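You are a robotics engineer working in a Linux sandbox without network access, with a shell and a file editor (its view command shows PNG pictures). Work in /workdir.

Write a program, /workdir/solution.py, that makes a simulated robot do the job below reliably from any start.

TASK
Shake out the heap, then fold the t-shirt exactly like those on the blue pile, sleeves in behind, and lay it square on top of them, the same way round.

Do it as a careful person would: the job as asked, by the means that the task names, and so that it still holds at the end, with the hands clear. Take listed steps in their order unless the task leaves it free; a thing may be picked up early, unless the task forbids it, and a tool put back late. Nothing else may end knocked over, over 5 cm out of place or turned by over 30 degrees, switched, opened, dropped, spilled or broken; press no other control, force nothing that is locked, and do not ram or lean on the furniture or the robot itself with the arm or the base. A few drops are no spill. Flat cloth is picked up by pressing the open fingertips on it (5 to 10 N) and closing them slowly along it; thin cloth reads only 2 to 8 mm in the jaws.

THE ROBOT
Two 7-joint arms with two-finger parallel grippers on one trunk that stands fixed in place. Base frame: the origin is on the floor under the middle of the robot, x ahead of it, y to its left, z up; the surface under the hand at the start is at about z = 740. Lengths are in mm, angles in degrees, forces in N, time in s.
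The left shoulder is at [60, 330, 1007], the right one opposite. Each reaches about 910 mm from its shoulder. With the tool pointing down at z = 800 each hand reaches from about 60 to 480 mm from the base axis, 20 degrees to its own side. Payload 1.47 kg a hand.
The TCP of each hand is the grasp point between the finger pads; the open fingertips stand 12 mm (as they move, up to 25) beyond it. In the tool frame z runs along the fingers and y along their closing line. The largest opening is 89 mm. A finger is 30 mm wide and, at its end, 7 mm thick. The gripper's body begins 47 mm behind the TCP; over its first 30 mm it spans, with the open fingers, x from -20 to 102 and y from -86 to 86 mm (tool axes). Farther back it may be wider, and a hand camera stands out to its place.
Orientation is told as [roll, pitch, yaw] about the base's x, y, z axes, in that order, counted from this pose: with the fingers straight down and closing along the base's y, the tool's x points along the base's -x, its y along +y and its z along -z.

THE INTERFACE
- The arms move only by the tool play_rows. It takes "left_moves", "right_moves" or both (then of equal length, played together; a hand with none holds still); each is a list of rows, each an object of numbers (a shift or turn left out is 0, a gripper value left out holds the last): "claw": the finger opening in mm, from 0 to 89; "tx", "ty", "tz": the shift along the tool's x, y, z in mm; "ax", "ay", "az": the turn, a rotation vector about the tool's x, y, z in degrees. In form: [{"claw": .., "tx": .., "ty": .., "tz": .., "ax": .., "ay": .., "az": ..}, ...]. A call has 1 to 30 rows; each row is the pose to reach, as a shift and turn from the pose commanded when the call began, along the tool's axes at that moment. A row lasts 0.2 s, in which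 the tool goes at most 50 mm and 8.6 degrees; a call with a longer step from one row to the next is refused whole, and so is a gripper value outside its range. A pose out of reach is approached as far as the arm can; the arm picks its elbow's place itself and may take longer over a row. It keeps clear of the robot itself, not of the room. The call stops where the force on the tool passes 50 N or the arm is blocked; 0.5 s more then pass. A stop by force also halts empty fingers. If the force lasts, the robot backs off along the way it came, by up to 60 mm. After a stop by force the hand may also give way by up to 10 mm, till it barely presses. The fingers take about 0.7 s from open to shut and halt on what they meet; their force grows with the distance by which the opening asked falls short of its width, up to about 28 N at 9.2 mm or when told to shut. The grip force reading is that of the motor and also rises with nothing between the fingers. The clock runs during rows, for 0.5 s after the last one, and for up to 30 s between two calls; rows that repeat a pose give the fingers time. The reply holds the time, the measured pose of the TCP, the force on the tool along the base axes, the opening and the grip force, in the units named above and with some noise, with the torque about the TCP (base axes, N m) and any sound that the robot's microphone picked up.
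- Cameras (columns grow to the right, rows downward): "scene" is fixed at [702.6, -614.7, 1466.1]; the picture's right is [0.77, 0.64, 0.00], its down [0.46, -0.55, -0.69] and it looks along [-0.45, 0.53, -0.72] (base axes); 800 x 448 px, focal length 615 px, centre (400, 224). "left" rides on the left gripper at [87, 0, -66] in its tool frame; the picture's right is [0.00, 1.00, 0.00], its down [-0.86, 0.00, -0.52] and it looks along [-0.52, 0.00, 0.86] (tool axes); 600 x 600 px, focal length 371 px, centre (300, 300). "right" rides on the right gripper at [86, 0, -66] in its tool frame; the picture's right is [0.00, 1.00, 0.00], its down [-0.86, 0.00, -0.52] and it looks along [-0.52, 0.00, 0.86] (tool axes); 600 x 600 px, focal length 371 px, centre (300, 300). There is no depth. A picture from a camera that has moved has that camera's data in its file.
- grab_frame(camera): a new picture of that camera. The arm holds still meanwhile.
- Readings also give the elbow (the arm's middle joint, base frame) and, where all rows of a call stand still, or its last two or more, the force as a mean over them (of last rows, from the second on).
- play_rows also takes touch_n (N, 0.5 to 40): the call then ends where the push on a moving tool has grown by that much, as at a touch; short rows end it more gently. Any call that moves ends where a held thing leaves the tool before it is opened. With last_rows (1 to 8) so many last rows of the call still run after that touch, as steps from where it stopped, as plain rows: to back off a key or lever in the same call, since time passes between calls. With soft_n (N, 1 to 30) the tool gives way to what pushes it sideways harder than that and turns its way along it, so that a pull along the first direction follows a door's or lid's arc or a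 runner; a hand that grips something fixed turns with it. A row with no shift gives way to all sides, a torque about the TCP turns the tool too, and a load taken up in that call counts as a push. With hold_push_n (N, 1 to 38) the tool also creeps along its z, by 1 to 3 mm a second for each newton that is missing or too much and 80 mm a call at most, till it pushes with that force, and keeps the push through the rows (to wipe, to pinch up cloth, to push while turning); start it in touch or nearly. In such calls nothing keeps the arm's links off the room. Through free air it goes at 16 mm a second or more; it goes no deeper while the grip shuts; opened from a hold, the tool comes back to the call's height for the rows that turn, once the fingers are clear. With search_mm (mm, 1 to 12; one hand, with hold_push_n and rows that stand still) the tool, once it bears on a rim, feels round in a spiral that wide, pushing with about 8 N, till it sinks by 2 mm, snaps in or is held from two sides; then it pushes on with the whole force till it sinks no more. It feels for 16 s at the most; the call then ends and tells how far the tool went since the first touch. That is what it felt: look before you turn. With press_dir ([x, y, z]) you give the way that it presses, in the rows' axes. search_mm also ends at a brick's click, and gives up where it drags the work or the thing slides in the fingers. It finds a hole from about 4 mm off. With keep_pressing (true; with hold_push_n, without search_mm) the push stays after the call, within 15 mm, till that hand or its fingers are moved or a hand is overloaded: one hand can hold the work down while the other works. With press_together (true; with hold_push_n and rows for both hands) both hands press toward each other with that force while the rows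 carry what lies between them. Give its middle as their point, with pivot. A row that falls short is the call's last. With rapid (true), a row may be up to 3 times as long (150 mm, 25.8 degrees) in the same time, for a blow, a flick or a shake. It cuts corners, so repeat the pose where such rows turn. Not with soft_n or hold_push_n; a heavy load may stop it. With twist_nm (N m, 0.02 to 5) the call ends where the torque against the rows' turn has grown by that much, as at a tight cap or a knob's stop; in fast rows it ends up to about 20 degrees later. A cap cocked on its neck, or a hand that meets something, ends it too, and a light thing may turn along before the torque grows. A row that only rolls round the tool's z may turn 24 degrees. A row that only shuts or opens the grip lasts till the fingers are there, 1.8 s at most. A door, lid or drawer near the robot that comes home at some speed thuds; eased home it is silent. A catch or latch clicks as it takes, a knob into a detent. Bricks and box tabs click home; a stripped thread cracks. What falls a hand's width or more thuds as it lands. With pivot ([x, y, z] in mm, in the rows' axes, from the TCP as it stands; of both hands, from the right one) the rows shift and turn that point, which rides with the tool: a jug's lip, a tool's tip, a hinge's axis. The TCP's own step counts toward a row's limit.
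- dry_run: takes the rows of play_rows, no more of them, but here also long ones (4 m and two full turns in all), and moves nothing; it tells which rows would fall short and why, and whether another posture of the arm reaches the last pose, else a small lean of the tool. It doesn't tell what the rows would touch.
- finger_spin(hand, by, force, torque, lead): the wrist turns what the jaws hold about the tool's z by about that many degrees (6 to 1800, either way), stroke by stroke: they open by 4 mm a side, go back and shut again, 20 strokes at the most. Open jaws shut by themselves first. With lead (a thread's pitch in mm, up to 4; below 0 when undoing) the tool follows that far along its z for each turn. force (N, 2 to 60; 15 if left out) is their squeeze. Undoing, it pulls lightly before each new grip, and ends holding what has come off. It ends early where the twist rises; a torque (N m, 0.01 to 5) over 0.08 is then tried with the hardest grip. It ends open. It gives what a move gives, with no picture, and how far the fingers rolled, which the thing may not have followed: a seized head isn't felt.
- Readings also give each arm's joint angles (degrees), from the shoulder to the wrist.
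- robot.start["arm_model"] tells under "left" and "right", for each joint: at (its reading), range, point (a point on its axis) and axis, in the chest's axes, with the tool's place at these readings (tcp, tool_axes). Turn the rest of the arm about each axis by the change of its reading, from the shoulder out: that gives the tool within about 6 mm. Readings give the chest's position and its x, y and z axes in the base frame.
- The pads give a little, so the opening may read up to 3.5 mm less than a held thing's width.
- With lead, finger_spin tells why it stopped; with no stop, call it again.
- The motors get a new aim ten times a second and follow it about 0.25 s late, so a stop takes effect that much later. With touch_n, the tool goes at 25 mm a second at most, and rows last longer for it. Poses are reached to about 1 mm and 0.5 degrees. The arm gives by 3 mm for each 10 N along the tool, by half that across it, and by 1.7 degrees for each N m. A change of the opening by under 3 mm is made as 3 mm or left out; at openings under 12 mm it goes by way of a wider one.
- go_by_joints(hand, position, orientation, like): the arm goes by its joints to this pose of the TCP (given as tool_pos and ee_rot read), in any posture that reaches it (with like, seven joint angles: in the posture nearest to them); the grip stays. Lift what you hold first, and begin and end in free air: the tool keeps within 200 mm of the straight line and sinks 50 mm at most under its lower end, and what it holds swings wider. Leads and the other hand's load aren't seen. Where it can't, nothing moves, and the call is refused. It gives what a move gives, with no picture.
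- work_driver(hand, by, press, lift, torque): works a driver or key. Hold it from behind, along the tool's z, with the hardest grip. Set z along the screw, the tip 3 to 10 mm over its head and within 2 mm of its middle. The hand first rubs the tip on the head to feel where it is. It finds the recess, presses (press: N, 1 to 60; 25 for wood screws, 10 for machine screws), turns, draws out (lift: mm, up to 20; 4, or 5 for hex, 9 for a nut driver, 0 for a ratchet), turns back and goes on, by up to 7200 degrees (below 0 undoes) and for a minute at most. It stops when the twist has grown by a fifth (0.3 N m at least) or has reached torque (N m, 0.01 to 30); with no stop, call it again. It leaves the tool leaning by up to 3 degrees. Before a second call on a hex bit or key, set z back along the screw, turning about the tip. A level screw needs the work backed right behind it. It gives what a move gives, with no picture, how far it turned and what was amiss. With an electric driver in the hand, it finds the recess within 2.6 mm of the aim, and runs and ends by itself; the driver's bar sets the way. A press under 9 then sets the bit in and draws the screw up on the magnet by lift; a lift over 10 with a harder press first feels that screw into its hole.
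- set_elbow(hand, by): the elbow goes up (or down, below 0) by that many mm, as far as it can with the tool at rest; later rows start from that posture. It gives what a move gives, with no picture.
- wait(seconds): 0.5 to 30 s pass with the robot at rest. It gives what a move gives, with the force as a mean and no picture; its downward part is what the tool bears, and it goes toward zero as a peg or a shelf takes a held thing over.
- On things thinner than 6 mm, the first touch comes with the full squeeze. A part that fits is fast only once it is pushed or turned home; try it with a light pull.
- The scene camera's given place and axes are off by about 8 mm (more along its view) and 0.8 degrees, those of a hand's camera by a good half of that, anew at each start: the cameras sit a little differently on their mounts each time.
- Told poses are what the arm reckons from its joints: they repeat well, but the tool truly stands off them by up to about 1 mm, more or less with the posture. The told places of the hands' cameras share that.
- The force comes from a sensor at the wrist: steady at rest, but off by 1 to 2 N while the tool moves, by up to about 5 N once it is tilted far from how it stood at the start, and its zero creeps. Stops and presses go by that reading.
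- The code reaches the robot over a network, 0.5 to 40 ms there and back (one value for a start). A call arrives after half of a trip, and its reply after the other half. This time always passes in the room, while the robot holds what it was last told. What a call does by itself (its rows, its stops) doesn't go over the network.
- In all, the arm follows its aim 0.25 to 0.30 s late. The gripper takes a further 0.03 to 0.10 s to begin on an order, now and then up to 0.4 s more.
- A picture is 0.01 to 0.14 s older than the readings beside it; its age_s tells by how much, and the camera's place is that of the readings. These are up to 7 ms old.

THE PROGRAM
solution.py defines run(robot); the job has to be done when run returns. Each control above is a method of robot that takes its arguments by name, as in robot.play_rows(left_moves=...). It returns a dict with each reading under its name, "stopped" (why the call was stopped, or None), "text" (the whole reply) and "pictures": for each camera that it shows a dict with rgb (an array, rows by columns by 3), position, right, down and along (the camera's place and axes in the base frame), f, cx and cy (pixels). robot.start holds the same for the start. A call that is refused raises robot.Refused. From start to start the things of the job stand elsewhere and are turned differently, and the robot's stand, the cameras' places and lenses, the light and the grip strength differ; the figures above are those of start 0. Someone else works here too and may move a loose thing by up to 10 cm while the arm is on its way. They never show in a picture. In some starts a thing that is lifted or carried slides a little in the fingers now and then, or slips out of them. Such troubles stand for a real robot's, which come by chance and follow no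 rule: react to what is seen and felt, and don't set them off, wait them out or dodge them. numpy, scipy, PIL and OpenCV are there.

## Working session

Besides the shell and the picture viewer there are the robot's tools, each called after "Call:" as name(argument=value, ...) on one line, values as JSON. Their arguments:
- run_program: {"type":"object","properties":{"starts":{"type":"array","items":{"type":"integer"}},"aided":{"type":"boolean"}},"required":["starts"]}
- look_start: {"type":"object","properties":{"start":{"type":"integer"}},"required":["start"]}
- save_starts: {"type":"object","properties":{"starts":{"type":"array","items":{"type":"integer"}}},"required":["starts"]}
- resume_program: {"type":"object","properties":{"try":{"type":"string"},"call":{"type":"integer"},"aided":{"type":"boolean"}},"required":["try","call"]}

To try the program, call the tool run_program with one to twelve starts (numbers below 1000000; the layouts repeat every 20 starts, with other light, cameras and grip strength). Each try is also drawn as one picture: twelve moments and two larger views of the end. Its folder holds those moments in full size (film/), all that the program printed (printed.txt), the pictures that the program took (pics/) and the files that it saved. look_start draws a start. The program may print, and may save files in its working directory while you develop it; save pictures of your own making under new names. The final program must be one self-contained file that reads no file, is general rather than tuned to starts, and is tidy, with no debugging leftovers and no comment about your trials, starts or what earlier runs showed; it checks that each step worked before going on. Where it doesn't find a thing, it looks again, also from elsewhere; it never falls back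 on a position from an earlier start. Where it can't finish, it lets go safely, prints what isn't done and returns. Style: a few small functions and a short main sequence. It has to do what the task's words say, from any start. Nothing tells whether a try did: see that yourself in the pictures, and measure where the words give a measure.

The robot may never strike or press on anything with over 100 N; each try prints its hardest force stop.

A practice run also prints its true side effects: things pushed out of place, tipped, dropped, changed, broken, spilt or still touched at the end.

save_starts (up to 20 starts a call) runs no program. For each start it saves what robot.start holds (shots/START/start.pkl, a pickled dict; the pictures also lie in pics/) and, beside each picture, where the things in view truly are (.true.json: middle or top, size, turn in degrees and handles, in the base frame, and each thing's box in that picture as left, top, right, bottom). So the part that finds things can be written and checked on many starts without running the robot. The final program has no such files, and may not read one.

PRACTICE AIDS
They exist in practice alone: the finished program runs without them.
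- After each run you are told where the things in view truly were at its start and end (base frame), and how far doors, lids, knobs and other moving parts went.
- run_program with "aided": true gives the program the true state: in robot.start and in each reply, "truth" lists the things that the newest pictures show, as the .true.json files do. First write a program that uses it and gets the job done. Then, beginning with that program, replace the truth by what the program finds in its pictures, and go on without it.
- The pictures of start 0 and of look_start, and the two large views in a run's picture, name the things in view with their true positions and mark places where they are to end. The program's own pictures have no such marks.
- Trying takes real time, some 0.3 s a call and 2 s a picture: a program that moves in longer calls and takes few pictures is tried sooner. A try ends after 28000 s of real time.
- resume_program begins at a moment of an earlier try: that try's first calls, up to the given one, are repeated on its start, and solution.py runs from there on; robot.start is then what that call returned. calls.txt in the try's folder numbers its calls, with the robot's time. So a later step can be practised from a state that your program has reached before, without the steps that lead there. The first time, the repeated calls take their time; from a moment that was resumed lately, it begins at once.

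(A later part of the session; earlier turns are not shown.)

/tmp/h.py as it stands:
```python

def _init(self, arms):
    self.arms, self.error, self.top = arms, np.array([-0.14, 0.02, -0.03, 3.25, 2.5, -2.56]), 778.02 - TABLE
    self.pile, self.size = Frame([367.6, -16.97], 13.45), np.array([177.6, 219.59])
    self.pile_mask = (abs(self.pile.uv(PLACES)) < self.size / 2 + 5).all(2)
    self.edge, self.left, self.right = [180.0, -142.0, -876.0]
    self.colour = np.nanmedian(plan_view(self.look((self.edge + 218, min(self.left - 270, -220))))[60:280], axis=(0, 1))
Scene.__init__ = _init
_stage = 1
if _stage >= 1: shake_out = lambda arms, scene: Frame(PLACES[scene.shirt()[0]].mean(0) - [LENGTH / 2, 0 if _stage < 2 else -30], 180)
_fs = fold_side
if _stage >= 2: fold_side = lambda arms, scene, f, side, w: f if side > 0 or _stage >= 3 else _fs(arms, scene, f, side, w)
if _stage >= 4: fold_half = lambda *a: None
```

View /tmp/m.png

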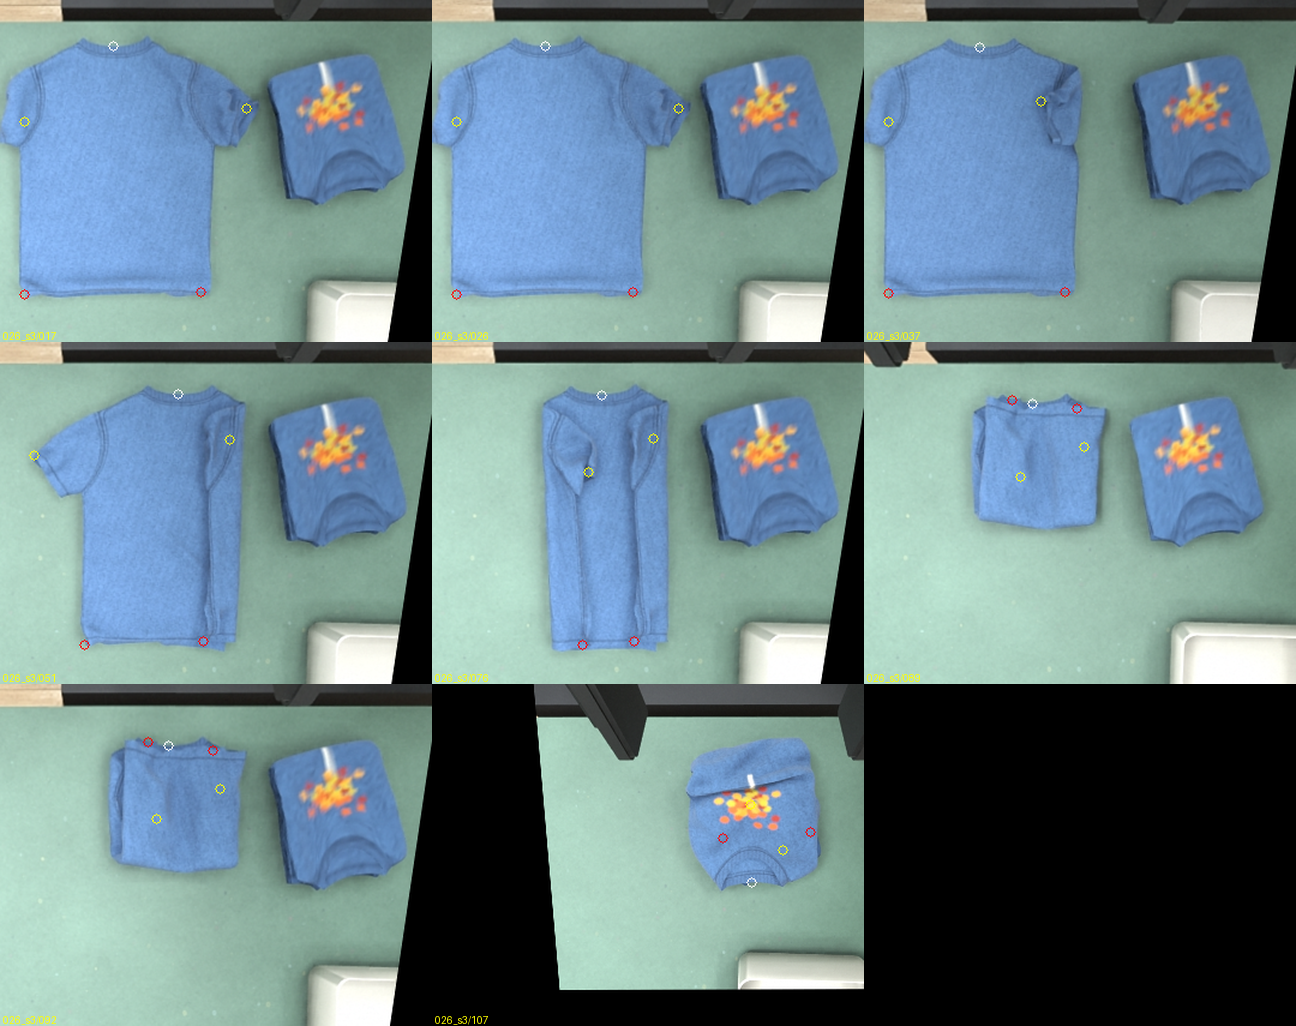

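```bash
cd /workdir; ls; ls dev dev/src; wc -l dev/src/*; cat dev/src/a_head.py dev/src/b_see.py
```

```text
dev
pics
runs
shots
solution.py
start0
dev:
base.py
build.py
chain.py
core.py
crop.py
kin.py
layouts.py
lib2.py
mont.py
off.py
plans.py
res.py
src
u1.py
x1.py
x2.py
x3.py
x4.py

dev/src:
a_head.py
b_see.py
c_arms.py
d_scene.py
e_spread.py
f_fold.py
z_dbg.py
  115 dev/src/a_head.py
  102 dev/src/b_see.py
   95 dev/src/c_arms.py
   96 dev/src/d_scene.py
  108 dev/src/e_spread.py
  149 dev/src/f_fold.py
   43 dev/src/z_dbg.py
  708 total
"""Shake out a heaped T-shirt, fold it like those on the pile and lay it on top of them.

Places on the table are (x, y) in the base frame; heights (h) are those of the fingertips over the table.
"""
import cv2
import numpy as np
from scipy import ndimage as ndi
from scipy.optimize import least_squares, minimize
from scipy.spatial.transform import Rotation as Rot

HANDS = ("left", "right")
SHOULDER = {"left": np.array([60.0, 330.0, 1007.0]), "right": np.array([60.0, -330.0, 1007.0])}
DOWN = np.diag([-1.0, 1.0, -1.0])
TABLE = 740.0
# Plan views of the table: the place of their first cell, their size in cells, and mm per cell.
ORIGIN, GRID, MM = np.array([150.0, -950.0]), (380, 680), 2.0
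# The outline of a T-shirt lying open, as (across, down from the collar).
HALF = [(0, 12), (54, 0), (136, 45), (235, 105), (192, 182), (160, 172), (160, 428)]
OUTLINE = np.array(HALF + [(-u, v) for u, v in HALF[:0:-1]], float)
BODY, LENGTH = HALF[-1]


class Mishap(Exception):
    """A step did not work."""


class Missed(Mishap):
    """The fingers shut on nothing; the shirt still lies as it did."""


# ---------------------------------------------------------------- geometry

def heading(v):
    return np.degrees(np.arctan2(v[1], v[0]))


def unit(degrees):
    return np.array([np.cos(np.radians(degrees)), np.sin(np.radians(degrees))])


def wrap(angle, period=360):
    return (angle + period / 2) % period - period / 2


def distances(P, xy):
    return np.linalg.norm(P - xy, axis=-1)


class Frame:
    """Axes of a shirt on the table: u runs across it, v away from the collar, whose heading is given."""

    def __init__(self, origin, collar):
        self.origin, self.collar = np.array(origin, float), collar
        self.axes = np.array([unit(collar - 90), -unit(collar)])

    def xy(self, uv):
        return self.origin + np.asarray(uv, float) @ self.axes

    def uv(self, xy):
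        return (np.asarray(xy, float) - self.origin) @ self.axes.T


def ori(toward, tilt=0, spin=0):
    """Tool axes with the fingers tilted toward a heading; the camera faces that heading plus the spin."""
    return Rot.from_euler("ZYZ", [toward, 180 - tilt, 180 - spin], degrees=True).as_matrix()


def to_tips(R):
    """From the TCP to where the shut fingertips meet the table: with their lower corner, if they tilt."""
    return 25 * R[:, 2] - 13 * np.clip(4 * R[2, 0], -1, 1) * R[:, 0]


def tips(xy, h, R):
    """The pose that puts the fingertips h over a place."""
    return np.array([xy[0], xy[1], TABLE + h]) - to_tips(R), R


def outward(hand, xy):
    return heading(xy - SHOULDER[hand][:2])


def in_reach(hand, p, R, limit=622):
    flange = p - 247 * R[:, 2] - SHOULDER[hand]
    along = flange @ R[:, 2]
    return np.hypot(along, np.linalg.norm(flange - along * R[:, 2]) - 76) < limit


def aim(hand, xy, h, face):
    """A pose for carrying: the camera faces the given heading, the tool tilts only as far as reach needs."""
    out = outward(hand, xy)
    for tilt in range(0, 66, 2):
        pose = tips(xy, h, ori(out, tilt, face - out))
        if in_reach(hand, *pose):
            return pose
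    raise Mishap(f"a place is out of the {hand} hand's reach")


def pinch_aim(hand, xy, face, least_tilt=0):
    """Tool axes for pinching: both fingertips level, and facing as nearly the given way as reach allows."""
    out = outward(hand, xy)
    face = out + wrap(face - out)
    for k in np.linspace(0, 1, 6):
        for tilt in range(least_tilt, int(31 + 15 * k), 2):
            R = ori(face + k * (out - face), tilt)
            if in_reach(hand, *tips(xy, 0, R), 628):
                return R
    raise Mishap(f"a part of the shirt is out of the {hand} hand's reach")


def side_by_side(toward, lean=0, roll=0):
    """Tool axes for two hands close together, in a V, both closing along a heading and leaning toward it."""
    turn = Rot.from_rotvec(-np.radians(lean) * np.r_[unit(toward + 90), 0]).as_matrix()
    return {"left": turn @ ori(toward - 90, 32 - roll), "right": turn @ ori(toward + 90, 32 + roll)}


# ---------------------------------------------------------------- pictures

def project(pic, P):
    d = P - pic["position"]
    depth = np.maximum(d @ pic["along"], 1e-6)
    return np.array([pic["cx"] + pic["f"] * (d @ pic["right"]) / depth, pic["cy"] + pic["f"] * (d @ pic["down"]) / depth])


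def corrected(pic, error):
    """A picture's data, put right for the turn and shift of the camera on its mount."""
    axes = np.array([pic["right"], pic["down"], pic["along"]])
    right, down, along = Rot.from_rotvec(error[:3], degrees=True).as_matrix() @ axes
    return dict(pic, position=pic["position"] + error[3:6] @ axes, right=right, down=down, along=along)


PLACES = np.moveaxis(np.indices(GRID), 0, 2) * MM + ORIGIN


def plan_view(pic, h=6.0):
    """The shares of red, green and blue on the level h, as seen from straight above; NaN where unseen."""
    u, v = project(pic, np.dstack([PLACES, np.full(GRID, TABLE + h)])).astype("f4") - 0.5
    rgb = cv2.GaussianBlur(pic["rgb"].astype("f4") + 1, (0, 0), 0.7)
    rgb = cv2.remap(rgb, u, v, cv2.INTER_LINEAR, borderValue=(np.nan,) * 3)
    total = rgb.sum(2, keepdims=True)
    return rgb / np.where(total > 45, total, np.nan)


def print_mask(view):
    return view[..., 0] - view[..., 2] > 0.2


def cloth_mask(view, table):
    """Where the view is bluer than the table's colour, or shows the print."""
    red, green, blue = np.moveaxis(view - table, 2, 0)
    printed = ndi.binary_closing(ndi.binary_dilation(print_mask(view)), iterations=3)
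    return ndi.binary_opening(ndi.binary_fill_holes((blue - green > 0.085) | printed))


def blobs(mask, least=1500):
    labels, _ = ndi.label(mask)
    return [labels == k for k in np.flatnonzero(np.bincount(labels.ravel()) > least) if k]


def box_of(mask, collar):
    """The frame in the middle of a patch's tightest rectangle, near the given heading, and its size."""
    P = PLACES[mask]
    middle, _, angle = cv2.minAreaRect(P.astype("f4"))
    frame = Frame(middle, collar + wrap(angle - collar, 90))
    return frame, np.ptp(frame.uv(P), axis=0)


def tip_of(P, score):
    """A place just inside the cloth's best-scoring tip, and the heading in which that tip points."""
    end = P[score.argmax()]
    d = distances(P, end)
    return P[d < 32].mean(0), heading(end - P[d < 70].mean(0))


def find_hem(P):
    """The frame in the middle of the hem and half its width, if the lower body lies spread out."""
    best, found = 0.84, None
    for down in range(-100, 101, 10):
        a, b = (P[(P @ unit(down + side)).argmax()] for side in (45, -45))
        half = np.linalg.norm(a - b) / 2
        frame = Frame((a + b) / 2, heading(a - b) + 90)
        u, v = frame.uv(P).T
        inside = np.sum((v > -150) & (v < 5) & (abs(u) < BODY + 5)) * MM ** 2
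        overlap = inside / (2 * BODY * 150 + np.sum(v > -150) * MM ** 2 - inside)
        if 0.85 * BODY < half < 1.1 * BODY and overlap > best:
            best, found = overlap, (frame, half)
    log("hem", best)  #dbg
    return found


def fit_outline(mask, start, left_folded=False):
    """The frame that lays the outline on the patch (but for a folded side), and the misfit of each point."""
    depth = (ndi.distance_transform_edt(~mask) - ndi.distance_transform_edt(mask)) * MM
    ring = np.vstack([np.linspace(a, b, int(distances(a, b) / 8), endpoint=False)
                      for a, b in zip(OUTLINE, np.roll(OUTLINE, -1, 0))])
    ring = ring[ring[:, 0] < 60] if left_folded else ring

    def frame(x):
        return Frame(Frame(x[:2], x[2] / 4).xy([0, -LENGTH / 2]), x[2] / 4)

    def misfit(x):
        return ndi.map_coordinates(depth, ((frame(x).xy(ring) - ORIGIN) / MM).T, order=1, mode="nearest")

    x = np.r_[start.xy([0, LENGTH / 2]), 4 * start.collar]
    for softness in (20, 6):
        simplex = x + np.vstack([np.zeros(3), 20 * np.eye(3)])
        x = minimize(lambda x: np.log1p((misfit(x) / softness) ** 2).mean(), x, method="Nelder-Mead",
                     options=dict(initial_simplex=simplex, xatol=0.3, fatol=1e-4)).x
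    body = (abs(ring[:, 0]) < 110) | (ring[:, 1] > 230)
    log("fit", frame(x).origin, frame(x).collar, np.percentile(abs(misfit(x)[body]), [50, 80, 90, 95, 100]))  #dbg
    return frame(x), np.percentile(abs(misfit(x)[body]), 90)


def extent(U, side, v0, v1):
    """How far the cloth reaches to one side between two distances from the collar."""
    return (side * U[(U[:, 1] > v0) & (U[:, 1] < v1), 0]).max(initial=0)
```

```bash
cd /workdir; cat dev/src/c_arms.py dev/src/d_scene.py
```

```text
# ---------------------------------------------------------------- arms

class Arms:
    def __init__(self, robot):
        self.robot, self.last = robot, robot.start

    def pose(self, hand):
        turn = Rot.from_euler("xyz", self.last[hand + "_ee_rot"], degrees=True).as_matrix()
        return np.array(self.last[hand + "_tool_pos"], float), turn @ DOWN

    def tip(self, hand):
        p, R = self.pose(hand)
        return p + to_tips(R) - [0, 0, TABLE]

    def holds(self, hand):
        return 1 < self.last[hand + "_gripper_width"] < 25

    def check_hold(self, hands):
        if not all(map(self.holds, hands)):
            raise Mishap("the shirt slipped out of the fingers")

    def travel(self, hand, p, R):
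        """Go by the joints, into the plain elbow-up posture."""
        turn = Rot.from_matrix(R @ DOWN).as_euler("xyz", degrees=True)
        self.last = self.robot.go_by_joints(hand=hand, position=p.tolist(), orientation=turn.tolist(),
                                            like=[0, 0, 0, 80, 0, 80, 0])
        note(self, "joints", [hand])  #dbg

    def play(self, paths, claw=None, **how):
        """Play a list of poses for each hand, a row a pose."""
        grip = {} if claw is None else {"claw": claw}
        for first in range(0, max(map(len, paths.values())), 30):
            moves = {}
            for hand, path in paths.items():
                p0, R0 = self.pose(hand)
                rows = [[*(p - p0) @ R0, *Rot.from_matrix(R0.T @ R).as_rotvec(degrees=True)] for p, R in path[first:first + 30]]
                moves[hand + "_moves"] = [dict(zip(("tx", "ty", "tz", "ax", "ay", "az"), map(float, row)), **grip) for row in rows]
            self.last = self.robot.play_rows(**moves, **how)
            note(self, " ".join(how) + ("" if claw is None else f" claw{claw}"), list(paths))  #dbg
            if self.last["stopped"] and "touch_n" in how:
                return
            if self.last["stopped"]:
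                raise Mishap(self.last["stopped"])

    def move(self, ways, step=44, **how):
        """Move the hands together through their lists of poses, in straight lines."""
        now = {hand: self.pose(hand) for hand in ways}
        paths = {hand: [] for hand in ways}
        for poses in zip(*ways.values()):
            goal = dict(zip(ways, poses))
            shift = {hand: goal[hand][0] - now[hand][0] for hand in ways}
            turn = {hand: Rot.from_matrix(now[hand][1].T @ goal[hand][1]).as_rotvec() for hand in ways}
            n = 1 + int(max(max(np.linalg.norm(shift[hand]) / step, np.linalg.norm(turn[hand]) / np.radians(7.3)) for hand in ways))
            for hand, (p, R) in now.items():
                paths[hand] += [(p + shift[hand] * k / n, R @ Rot.from_rotvec(turn[hand] * k / n).as_matrix()) for k in range(1, n + 1)]
            now = goal
        self.play(paths, **how)
        if "touch_n" not in how and any(distances(self.pose(hand)[0], now[hand][0]) > 15 for hand in ways):
            log(self.last["text"][-500:])  #dbg
            raise Mishap("a hand fell short of its aim")

    def move_both(self, poses, **how):
        self.move({hand: [pair[hand] for pair in poses] for hand in HANDS}, **how)

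    def shift(self, shifts, **how):
        self.move({hand: [(self.pose(hand)[0] + d, self.pose(hand)[1])] for hand, d in shifts.items()}, **how)

    def grip(self, hands, claw, **how):
        self.play({hand: [self.pose(hand)] for hand in hands}, claw, **how)

    def pinch(self, goals, opening, above=40):
        """Press the open fingertips on the cloth at each hand's place, and shut them along it."""
        for hand, (xy, R) in reversed(goals.items()):
            h = above + 40 if in_reach(hand, *tips(xy, above + 40, R), 635) else above
            self.move({hand: [tips(xy, h, R)]}, claw=opening)
        self.move({hand: [tips(xy, above, R)] for hand, (xy, R) in goals.items()})
        for hand, (xy, R) in goals.items():
            self.move({hand: [tips(xy, -15, R)]}, touch_n=3)
            self.grip([hand], 0, hold_push_n=7, press_dir=(-R[2]).tolist())
        if any(self.last[hand + "_grasp_force"] < 15 for hand in goals):
            self.grip(goals, 0)
        if not all(map(self.holds, goals)):
            self.let_go(goals)
            raise Missed("the fingers did not get hold of the shirt")

    def shake(self, hands, times, drop=120):
        poses = {hand: self.pose(hand) for hand in hands}
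        self.play({hand: ([(p - [0, 0, drop], R)] * 2 + [(p, R)] * 2) * times for hand, (p, R) in poses.items()}, rapid=True)
        self.check_hold(hands)

    def let_go(self, hands, opening=36):
        self.grip(hands, opening)
        self.shift({hand: ([0, 0, 40] - 50 * self.pose(hand)[1][:, 2]) * (self.tip(hand)[2] < 200) for hand in hands})


# ---------------------------------------------------------------- the table and what is on it

class Scene:
    """Finds the pile, the free part of the table and the shirt with the right hand's camera."""

    def __init__(self, arms):
        self.arms, self.error = arms, np.zeros(6)
        arms.travel("left", *tips((300, 520), 340, ori(30, 10)))
        arms.travel("right", *tips((408, -150), 565, ori(0, 20)))
        self.top = 40.0
        self.find_pile([(408, -150), (408, -20), (408, -350)])
        self.calibrate()
        self.find_pile([(408, min(self.pile.origin[1] - 170, -40)), (408, -150), (408, -20)])
        self.find_room()

    def look(self, xy, h=565, R=ori(0, 20)):
        self.arms.move({"right": [tips(xy, h, R)]}, claw=89)
        got = self.arms.robot.grab_frame(camera="right")
        keep(got, corrected(got["pictures"]["right"], self.error), h)  #dbg
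        return corrected(got["pictures"]["right"], self.error)

    def find_pile(self, viewpoints):
        """The pile is the squarest blue patch of a folded shirt's size that has a print on top."""
        for xy in viewpoints:
            pic = self.look(xy)
            top, foot = plan_view(pic, self.top), plan_view(pic, 0)
            self.colour = np.nanmedian(foot[60:280], axis=(0, 1))
            best = 0.72
            for patch in blobs(cloth_mask(top, self.colour) & cloth_mask(foot, self.colour)):
                printed = PLACES[patch & print_mask(top)]
                if len(printed) > 300 and not np.isnan(top[ndi.binary_dilation(patch, iterations=3)]).any():
                    frame, size = box_of(patch, heading(PLACES[patch].mean(0) - printed.mean(0)))
                    fill = patch.sum() * MM ** 2 / size.prod()
                    log("pile?", frame.origin, frame.collar, size, fill)  #dbg
                    if fill > best and 150 < size.min() and size.max() < 300:
                        best, self.pile, self.size, self.pile_mask = fill, frame, size, patch
            if best > 0.72:
                return
        raise Mishap("the pile was not found")

    def calibrate(self):
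        """Find how the camera sits on its mount, and the pile's height, from several views of its print."""
        middle, views = self.pile.origin, []
        near = np.array([middle[0] - 20, min(middle[1], 80)])
        for face, tilt, h, dy in ((-40, 25, 300, 0), (40, 25, 300, 0), (120, 25, 300, -50), (40, 10, 450, -100)):
            pic = self.look(near + [0, dy], h, ori(face, tilt))
            printed = PLACES[print_mask(plan_view(pic, self.top)) & (distances(PLACES, middle) < 115)]
            if len(printed) > 300:
                views.append((pic, project(pic, np.r_[printed.mean(0), TABLE + self.top]), len(printed)))
        whole = 0.85 * max((area for _, _, area in views), default=0)
        views = [(pic, pixel) for pic, pixel, area in views if area > whole]

        def misfit(x):
            errors = [(project(corrected(pic, x), x[6:]) - pixel) / 0.4 for pic, pixel in views]
            return np.r_[np.ravel(errors), x[:3] / 0.5, x[3:6] / 5]

        if len(views) >= 3:
            fit = least_squares(misfit, np.r_[np.zeros(6), middle, TABLE + self.top])
            log("calibration", len(views), fit.x, fit.cost)  #dbg
            if fit.cost < 25:
                self.error, self.top = fit.x[:6], fit.x[8] - TABLE

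    def find_room(self):
        """The table's near edge, and how far it is free to the left and to the right of the heap."""
        x, y = np.moveaxis(PLACES, 2, 0)
        self.left = y[self.pile_mask].min() - 18
        view = plan_view(self.look((408, min(self.left - 280, -300))), 0)
        bare = distances(view, self.colour) < 0.035
        self.edge = x[:, 0][np.argmax(bare[:, (y[0] < self.left) & (y[0] > self.left - 500)].mean(1) > 0.5)]
        other = ~bare & ~np.isnan(view[..., 0]) & (x > self.edge + 20) & (x < self.edge + 520)
        self.right = self.left - 850
        cloth = blobs(cloth_mask(view, self.colour) & (y < self.left) & (y > self.left - 600))
        for thing in blobs(ndi.binary_opening(other & ~ndi.binary_dilation(sum(cloth, np.zeros(GRID)), iterations=12), iterations=2), 150):
            if y[thing].mean() > self.left - 300:
                self.left = min(self.left, y[thing].min())
            else:
                self.right = max(self.right, y[thing].max())
        log("room", self.edge, self.left, self.right)  #dbg

    def shirt(self):
        """The patch that the shirt covers, and whether its print shows."""
        self.arms.move({"left": [tips((380, self.left + 330), 340, ori(-15, 10))]}, claw=89)
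        room = (PLACES[..., 0] > self.edge - 20) & (PLACES[..., 1] > self.right + 10)
        for dy in (-270, -150, -450):
            view = plan_view(self.look((self.edge + 218, min(self.left + dy, -220))))
            patches = sorted(blobs(cloth_mask(view, self.colour) & room), key=lambda patch: np.sum(patch & ~self.pile_mask))
            for patch in patches[:-1]:
                if (patch & self.pile_mask).any():
                    self.pile_mask, self.left = patch, min(self.left, PLACES[patch][:, 1].min())
            rest = blobs(patches[-1] & ~ndi.binary_dilation(self.pile_mask, iterations=5)) if patches else []
            if rest:
                mask = max(rest, key=np.sum)
                return mask, np.sum(mask & print_mask(view)) > 60
        raise Mishap("the shirt was not found")
```

```bash
cd /workdir; cat dev/src/e_spread.py dev/src/f_fold.py dev/src/z_dbg.py; cat dev/build.py dev/res.py
```

```text
# ---------------------------------------------------------------- shaking out

def string_out(arms, scene, xy, points_to, above=45):
    """Hang the shirt up by one tip, shake it and draw it out along the table; returns where that tip ends."""
    out = outward("right", xy)
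    face = out + wrap(points_to - out, 180)
    arms.pinch({"right": (xy, pinch_aim("right", xy, face))}, 50, above)
    x, y = scene.edge + 260, min(scene.left - 70, -130)
    start = max(y - 490, scene.right + 130)
    arms.move({"right": [aim("right", xy, 250, face), aim("right", np.array([x, y - 280]), 560, -30)]})
    arms.shake(["right"], 2)
    arms.move({"right": [aim("right", np.array([x, y]), h, -30) for y, h in ((start, 540), (y - 330, 340), (y, 30))]})
    arms.let_go(["right"])
    return np.array([x, y])


def spanned(x, y, h, half):
    return {hand: aim(hand, np.array([x, y + side * half]), h, -90) for hand, side in zip(HANDS, (1, -1))}


def stretch_out(arms, scene, ends):
    """Shake the shirt by two places (the left hand's first) and lay it down; returns where they end.

    If the taut span is that of the hem, it is laid away from the robot, else toward it.
    """
    face = heading(ends[1] - ends[0])
    arms.pinch({hand: (xy, pinch_aim(hand, xy, face)) for hand, xy in zip(HANDS, ends)}, 50)
    x, y, half = scene.edge, scene.left - 280, min(0.47 * distances(*ends), 185)
    lifted = {hand: aim(hand, 0.85 * xy + 0.15 * np.mean(ends, 0), 130, face) for hand, xy in zip(HANDS, ends)}
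    arms.move_both([lifted, spanned(x + 260, y, 490, half)])
    arms.shake(HANDS, 1)
    arms.shift({"left": [0, 265 - half, 0], "right": [0, half - 265, 0]}, touch_n=2.5)
    half = (arms.tip("left") - arms.tip("right"))[1] / 2 - 4
    log("SPAN", 2 * half)  #dbg
    arms.move_both([spanned(x + 260, y, 490, half - 6)])
    arms.shake(HANDS, 1)
    if abs(half - (BODY - 15)) < 15:
        y, way = scene.left - 225, ((10, 470), (10, 395), (432, 15))
    else:
        way = (450, 370), (330, 240), (110, 25)
    arms.move_both([spanned(x + dx, y, h, half) for dx, h in way])
    arms.let_go(HANDS)
    return np.array([[x + way[-1][0], y + side * half] for side in (1, -1)])


def next_ends(P, held):
    """After a stretch along a diagonal: the corner that hung down, with its neighbour along the hem or the shoulders."""
    apex = tip_of(P, P[:, 0])[0]
    ends = [tip_of(P, P @ [-0.3, side])[0] for side in (1, -1)]
    thin, thick = sorted(ends, key=lambda end: np.sum(distances(P, end) < 110))
    chord = Frame(thin, heading(thin - apex))
    U = chord.uv(P) * [-np.sign(chord.uv(thick)[0]), 1]
    bulge = [U[abs(U[:, 1] - v) < 6, 0].max(initial=-99) for v in np.linspace(0.3, 1, 8) * distances(thin, apex)]
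    log("chord", distances(thin, apex), bulge)  #dbg
    along_hem = 1.1 * BODY < distances(thin, apex) < 2 * BODY and 0 < min(bulge) and max(bulge) < 35
    return sorted([thin if along_hem else thick, apex], key=lambda xy: xy @ unit(-80))


def lies_open(mask):
    """The shirt's frame, if it lies open with its collar toward the robot."""
    frame, misfit = fit_outline(mask, Frame(PLACES[mask].mean(0) - [LENGTH / 2, 0], 180))
    U = frame.uv(PLACES[mask])
    sleeves = [extent(U, side, 85, 115) for side in (1, -1)]
    log("open", misfit, sleeves)  #dbg
    return frame if misfit < 12 and min(sleeves) > BODY + 10 else None


def shake_out(arms, scene):
    """Regrasp and shake the shirt until it lies open and face down, with its collar toward the robot."""
    done, held = [None], None
    for _ in range(24):
        mask, face_up = scene.shirt()
        P = PLACES[mask]
        frame = lies_open(mask) if done[-1] and not face_up else None
        if frame:
            return frame
        hem = find_hem(P) if done[-1] and done[-2:] != ["hem", "hem"] else None
        log("STATE", done[-1], face_up, hem and (hem[0].origin.round(), round(hem[0].collar), round(hem[1])))  #dbg
        far = tip_of(P, distances(P, P.mean(0) if held is None else np.mean(np.atleast_2d(held), 0)))
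        try:
            if hem:
                frame, half = hem
                side = -1 if face_up else 1  # the side that the left hand has to hold
                if abs(wrap(heading(side * frame.axes[0]) - 75)) < 90:
                    step, held = "hem", stretch_out(arms, scene, frame.xy([[side * (half - 16), -15], [side * (16 - half), -15]]))
                else:
                    step, held = "string", string_out(arms, scene, *tip_of(P, frame.uv(P) @ [side, -0.3]))
            elif done[-1] == "string" and distances(far[0], held) > 330:
                step, held = "stretch", stretch_out(arms, scene, [tip_of(P, distances(P, far[0]))[0], far[0]])
            elif done[-1] in ("stretch", "hem") and held[0, 0] < P[:, 0].mean():
                step, held = "restretch", stretch_out(arms, scene, next_ends(P, held))
            else:
                step, held = "string", string_out(arms, scene, *far, 45 if done[-1] else 70)
        except Mishap as trouble:
            log("MISHAP", trouble)  #dbg
            put_down(arms, scene)
            step, held = "mishap", None
        done.append(step)
    raise Mishap("the shirt does not come to lie open")


def put_down(arms, scene):
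    """Open both hands; what hangs from them is first lowered onto the free part of the table."""
    if any(arms.holds(hand) and arms.tip(hand)[2] > 120 for hand in HANDS):
        arms.move_both([spanned(scene.edge + 260, scene.left - 290, h, 110) for h in (470, 90)])
    arms.let_go(HANDS)


# ---------------------------------------------------------------- folding and stacking

def arch(frame, start, end, R, rise):
    """Poses that carry a pinched (u, v) over to another, where they end that much higher."""
    start, end = np.array(start, float), np.array(end, float)
    return [tips(frame.xy(start + (end - start) * (1 - np.cos(t)) / 2), rise * t / np.pi + 0.4 * distances(start, end) * np.sin(t), R)
            for t in np.linspace(0, np.pi, 9)[1:]]


def tuck_sleeve(arms, frame, U, side):
    """Turn an outstretched sleeve over onto the back, so that the side has a straight edge."""
    u = extent(U, side, 70, 180)
    v = np.clip(U[side * U[:, 0] > u - 25, 1].mean(), 110, 150)
    start, end = (side * (u - 20), v), (side * (2 * BODY + 15 - u), v)
    R = pinch_aim("right", frame.xy(start), frame.collar - 180)
    arms.pinch({"right": (frame.xy(start), R)}, 32)
    arms.move({"right": arch(frame, start, end, R, 10)}, step=20)
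    arms.let_go(["right"], 24)


def pull_needed(scene, frame, width):
    """How far the shirt has to come to the left for the left hand to reach what it holds later."""
    room = scene.left - width / 2 - 25 - frame.xy([0, 108])[1]
    pull = 0
    while pull < room and distances(frame.xy([[pull - 180, 108], [pull + 40, 408]]), SHOULDER["left"][:2]).max() > 820:
        pull += 5
    return pull


def fold_side(arms, scene, guess, side, width):
    """Fold the left (1) or right (-1) side with its sleeve over onto the back; returns the shirt's frame."""
    for tucks in range(3):
        mask, _ = scene.shirt()
        frame, misfit = fit_outline(mask, guess, left_folded=side < 0)
        U = frame.uv(PLACES[mask])
        log("side", side, misfit, extent(U, side, 70, 180), [round(extent(U, 1, v, v + 20)) for v in range(30, 420, 40)])  #dbg
        if misfit > 16 or side < 0 and abs(extent(U, 1, 0, LENGTH) - width / 2) > 25:
            raise Mishap("the shirt does not lie straight for folding")
        if extent(U, side, 70, 180) < BODY + 45 or tucks == 2:
            break
        tuck_sleeve(arms, frame, U, side)
    hem = extent(U, side, 390, 415) - 8, 408
    grasps = {"left": hem, "right": (BODY - 8, 115)} if side > 0 else {"left": (extent(U, side, 100, 130) - 18, 112), "right": hem}
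    # What the fingers gather up is lost to the flap, the more so where they shut along its edge.
    lines = {"left": width / 2 + (6 if side > 0 else 20), "right": width / 2 + (6 if side > 0 else 0)}
    pulled = Frame(frame.xy([pull_needed(scene, frame, width) if side > 0 else 0, 0]), frame.collar)
    goals, ways = {}, {}
    for hand, (u, v) in grasps.items():
        start, end = (side * u, v), (side * (2 * lines[hand] - u), v)
        if hand == "left":
            far = max(frame.xy(start), pulled.xy(end), key=lambda xy: distances(xy, SHOULDER[hand][:2]))
            R = pinch_aim(hand, far, outward(hand, far), 30 * (side < 0))
        else:
            R = pinch_aim(hand, frame.xy(start), frame.collar - 180)
        h = 0.8 * (u - lines[hand]) + 5
        taut = (side * (u - h * h / 200), v)  # where the cloth, rising to the hand, just reaches
        goals[hand] = frame.xy(start), R
        ways[hand] = [tips(frame.xy(taut), h, R), tips(pulled.xy(taut), h, R)] + arch(pulled, start, end, R, 10)[3:]
    log("fold", side, grasps, pulled.origin)  #dbg
    arms.pinch(goals, 28)
    arms.move(ways, step=20)
    arms.check_hold(HANDS)
    arms.let_go(HANDS, 24)
    return pulled


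def folded_box(scene, size):
    """The frame and size of the partly folded shirt, which has to be about as large as given."""
    mask, _ = scene.shirt()
    frame, found = box_of(mask, 180)
    U = frame.uv(PLACES[mask])
    log("box", frame.origin, frame.collar, found, mask.sum() * MM ** 2 / found.prod(), [(round(extent(U, 1, v, v + 20)), round(extent(U, -1, v, v + 20))) for v in np.arange(-found[1] / 2 + 30, found[1] / 2 - 15, 60)])  #dbg
    if np.abs(found - size).max() > 35:
        raise Mishap("a fold did not come out at the size of those on the pile")
    return frame, U, found[1] / 2


def end_corners(U, end, inside):
    """The (u, v) at which the hands hold the two corners of the folded shirt's far end."""
    return {hand: (side * (extent(U, side, end - 45, end - 15) - 16), end - inside) for hand, side in zip(HANDS, (1, -1))}


def fold_half(arms, scene, size):
    """Carry the hem over toward the collar, so far that the shirt is as long as those on the pile."""
    frame, U, end = folded_box(scene, (size[0], LENGTH))
    corners = end_corners(U, end, 10)
    R = {hand: pinch_aim(hand, frame.xy(corners[hand]), frame.collar + 90 * side, 30) for hand, side in zip(HANDS, (1, -1))}
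    arms.pinch({hand: (frame.xy(corners[hand]), R[hand]) for hand in HANDS}, 40)
    arms.move({hand: arch(frame, (u, v), (u, 2 * (size[1] + 12 - end) - v), R[hand], 24) for hand, (u, v) in corners.items()}, step=25)
    arms.check_hold(HANDS)
    arms.let_go(HANDS, 30)


def stack(arms, scene, size):
    """Lift the folded shirt by its fold and lay it, collar first and front up, on the pile."""
    arms.move({"left": [tips((300, 520), 340, ori(30, 10))]})
    scene.find_pile([(408, min(scene.pile.origin[1] - 170, -40)), (408, -150), (408, -20)])
    frame, U, end = folded_box(scene, size)
    places = end_corners(U, end, 8)
    arms.pinch({hand: (frame.xy(places[hand]), R) for hand, R in side_by_side(frame.collar - 180).items()}, 44)
    pile, top, hang = scene.pile, scene.top, 2 * end - 30
    roll, stop = np.clip((pile.origin[1] - 30) / 7, -5, 15), end - 42

    def lifting(v, h):
        return {hand: tips(frame.xy([places[hand][0], v]), h, R) for hand, R in side_by_side(frame.collar - 180).items()}

    def laying(v, h, lean=0):
        return {hand: tips(pile.xy([-places[hand][0], v]), top + h, R) for hand, R in side_by_side(pile.collar, lean, roll).items()}

    up = [lifting(end - 8 - hang * (1 - np.cos(t)), hang * np.sin(t)) for t in np.radians([30, 60, 85])]
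    arms.move_both(up + [lifting(end - hang, top + hang + 60), laying(stop - hang - 12, hang + 60)], step=25)
    arms.check_hold(HANDS)
    down = [laying(stop - hang * (1 - np.cos(t)), 16 + hang * np.sin(t), 12 * np.cos(t)) for t in np.radians([75, 60, 45, 30, 15, 0])]
    arms.move_both([laying(stop - hang - 12, hang + 5)] + down, step=25)
    arms.check_hold(HANDS)
    arms.grip(HANDS, 44)
    arms.shift({hand: [*-15 * unit(pile.collar), 80] for hand in HANDS})
    arms.move({"left": [tips((300, 520), 340, ori(30, 10))]})  #dbg
    scene.look((pile.origin[0] - 20, min(pile.origin[1] - 30, 80)), 320, ori(0, 25))  #dbg
    log("RESULT", result(pile))  #dbg


def with_retries(step, *args):
    """Do a step, looking anew and trying again while the fingers miss the cloth."""
    for _ in range(2):
        try:
            return step(*args)
        except Missed as trouble:
            log("MISSED", trouble)  #dbg
            continue
    return step(*args)


def run(robot):
    arms = Arms(robot)
    scene = Scene(arms)
    size = np.array([189, 229])
    for _ in range(2):
        try:
            frame = shake_out(arms, scene)
            for side in (1, -1):
                frame = with_retries(fold_side, arms, scene, frame, side, size[0])
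            with_retries(fold_half, arms, scene, size)
            with_retries(stack, arms, scene, size)
            return
        except Mishap as trouble:
            log("RESTART", trouble)  #dbg
            put_down(arms, scene)
            return  #dbg


import time, builtins, traceback
_log = open("log.txt", "w", buffering=1)
_S = dict(n=0, t0=time.time(), truth=None)
def _r(v):
    if isinstance(v, (np.ndarray, float, np.floating)): return np.round(v, 2).tolist()
    if isinstance(v, (list, tuple)): return [_r(x) for x in v]
    if isinstance(v, dict): return {k: _r(x) for k, x in v.items()}
    return v
def log(*a):
    builtins.print(*map(_r, a), file=_log)
def note(arms, what, hands):
    l = arms.last
    _S["n"] += 1
    log(f"#{_S['n']} [{time.time()-_S['t0']:.0f}s {l['time_s']:.0f}] {what} {str(l['stopped'] or '')[:110].replace('the force on the tool changed by as much as was asked','touch')}", *[f"| {h[0]} {arms.tip(h).round().astype(int).tolist()} F{l[h+'_wrist_force']} w{l[h+'_gripper_width']} g{l[h+'_grasp_force']:.0f} j{l[h+'_joint angles'][6]:.0f}" for h in hands])
def keep(got, pic, h):
    _S["n"] += 1
    t = next((t for t in got.get("truth") or [] if "own_corners" in t), None)
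    _S["truth"] = got.get("truth")
    log(f"#{_S['n']} look", t and (t["own_corners"], t["neck"], t["lies_open"], t["top_z"]))
    u, v = project(pic, np.dstack([PLACES, np.full(GRID, TABLE + (6 if h > 500 else 45))])).astype("f4") - 0.5
    out = cv2.remap(pic["rgb"], u, v, cv2.INTER_LINEAR)
    cv2.imwrite(f"raw_{_S['n']:03d}.png", out[..., ::-1])
    if t:
        for k, p in enumerate(t["own_corners"] + [t["neck"]]):
            i, j = ((np.array(p[:2]) - ORIGIN) / MM).astype(int)
            cv2.circle(out, (int(j), int(i)), 4, [(255, 0, 0), (255, 0, 0), (255, 255, 0), (255, 255, 0), (255, 255, 255)][k], 1)
    cv2.imwrite(f"plan_{_S['n']:03d}.png", out[..., ::-1])
def result(pile):
    T = _S["truth"] or []
    t = next((t for t in T if "own_corners" in t), None)
    p = max((t for t in T if t["name"].startswith("folded")), key=lambda t: t["centre"][2], default=None)
    if not (t and p): return T
    f = Frame(p["centre"][:2], p["yaw"] + 90)
    return dict(corners=f.uv(np.array(t["corners"])[:, :2]).round(), neck=f.uv(t["neck"][:2]).round(), own=f.uv(np.array(t["own_corners"])[:, :2]).round(), top=t["top_z"], est=[f.uv(pile.origin).round(), round(wrap(pile.collar - f.collar))])
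_run = run
def run(robot):
    try:
        _run(robot)
    except Exception:
        log(traceback.format_exc())
        print("EXC")
import sys, glob, re
src = "".join(open(f).read() for f in sorted(glob.glob("/workdir/dev/src/[a-y]_*.py")))
if sys.argv[1:] == ["final"]:
    src = "".join(l for l in src.splitlines(True) if "#dbg" not in l)
    src = re.sub(r"except (\w+) as trouble:\n(?=(?:(?!trouble).*\n){4})", r"except \1:\n", src)
else:
    src += open("/workdir/dev/src/z_dbg.py").read()
    for f in sys.argv[1:]: src += open(f).read()
compile(src, "solution.py", "exec")
open("/workdir/solution.py", "w").write(src)
print(len(src.splitlines()), "lines")
"""usage: res.py run stage  -> writes /tmp/h.py, a harness that rebuilds the Scene from that run's log"""
import sys, re, ast
run, stage = sys.argv[1:3]
L = open(f"/workdir/runs/{run}/log.txt").read().splitlines()
def nums(l): return [float(x) for x in re.findall(r"-?\d+\.?\d*", l)]
cal = nums(next(l for l in L if l.startswith("calibration")))[1:]
k = next(i for i, l in enumerate(L) if l.startswith("room"))
pile = nums([l for l in L[:k] if l.startswith("pile?")][-1]); room = nums(L[k])
open("/tmp/h.py", "w").write(f'''
def _init(self, arms):
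    self.arms, self.error, self.top = arms, np.array({cal[:6]}), {cal[8]} - TABLE
    self.pile, self.size = Frame({pile[:2]}, {pile[2]}), np.array({pile[3:5]})
    self.pile_mask = (abs(self.pile.uv(PLACES)) < self.size / 2 + 5).all(2)
    self.edge, self.left, self.right = {room}
    self.colour = np.nanmedian(plan_view(self.look((self.edge + 218, min(self.left - 270, -220))))[60:280], axis=(0, 1))
Scene.__init__ = _init
_stage = {stage}
if _stage >= 1: shake_out = lambda arms, scene: Frame(PLACES[scene.shirt()[0]].mean(0) - [LENGTH / 2, 0 if _stage < 2 else -30], 180)
_fs = fold_side
if _stage >= 2: fold_side = lambda arms, scene, f, side, w: f if side > 0 or _stage >= 3 else _fs(arms, scene, f, side, w)
if _stage >= 4: fold_half = lambda *a: None
''')
```

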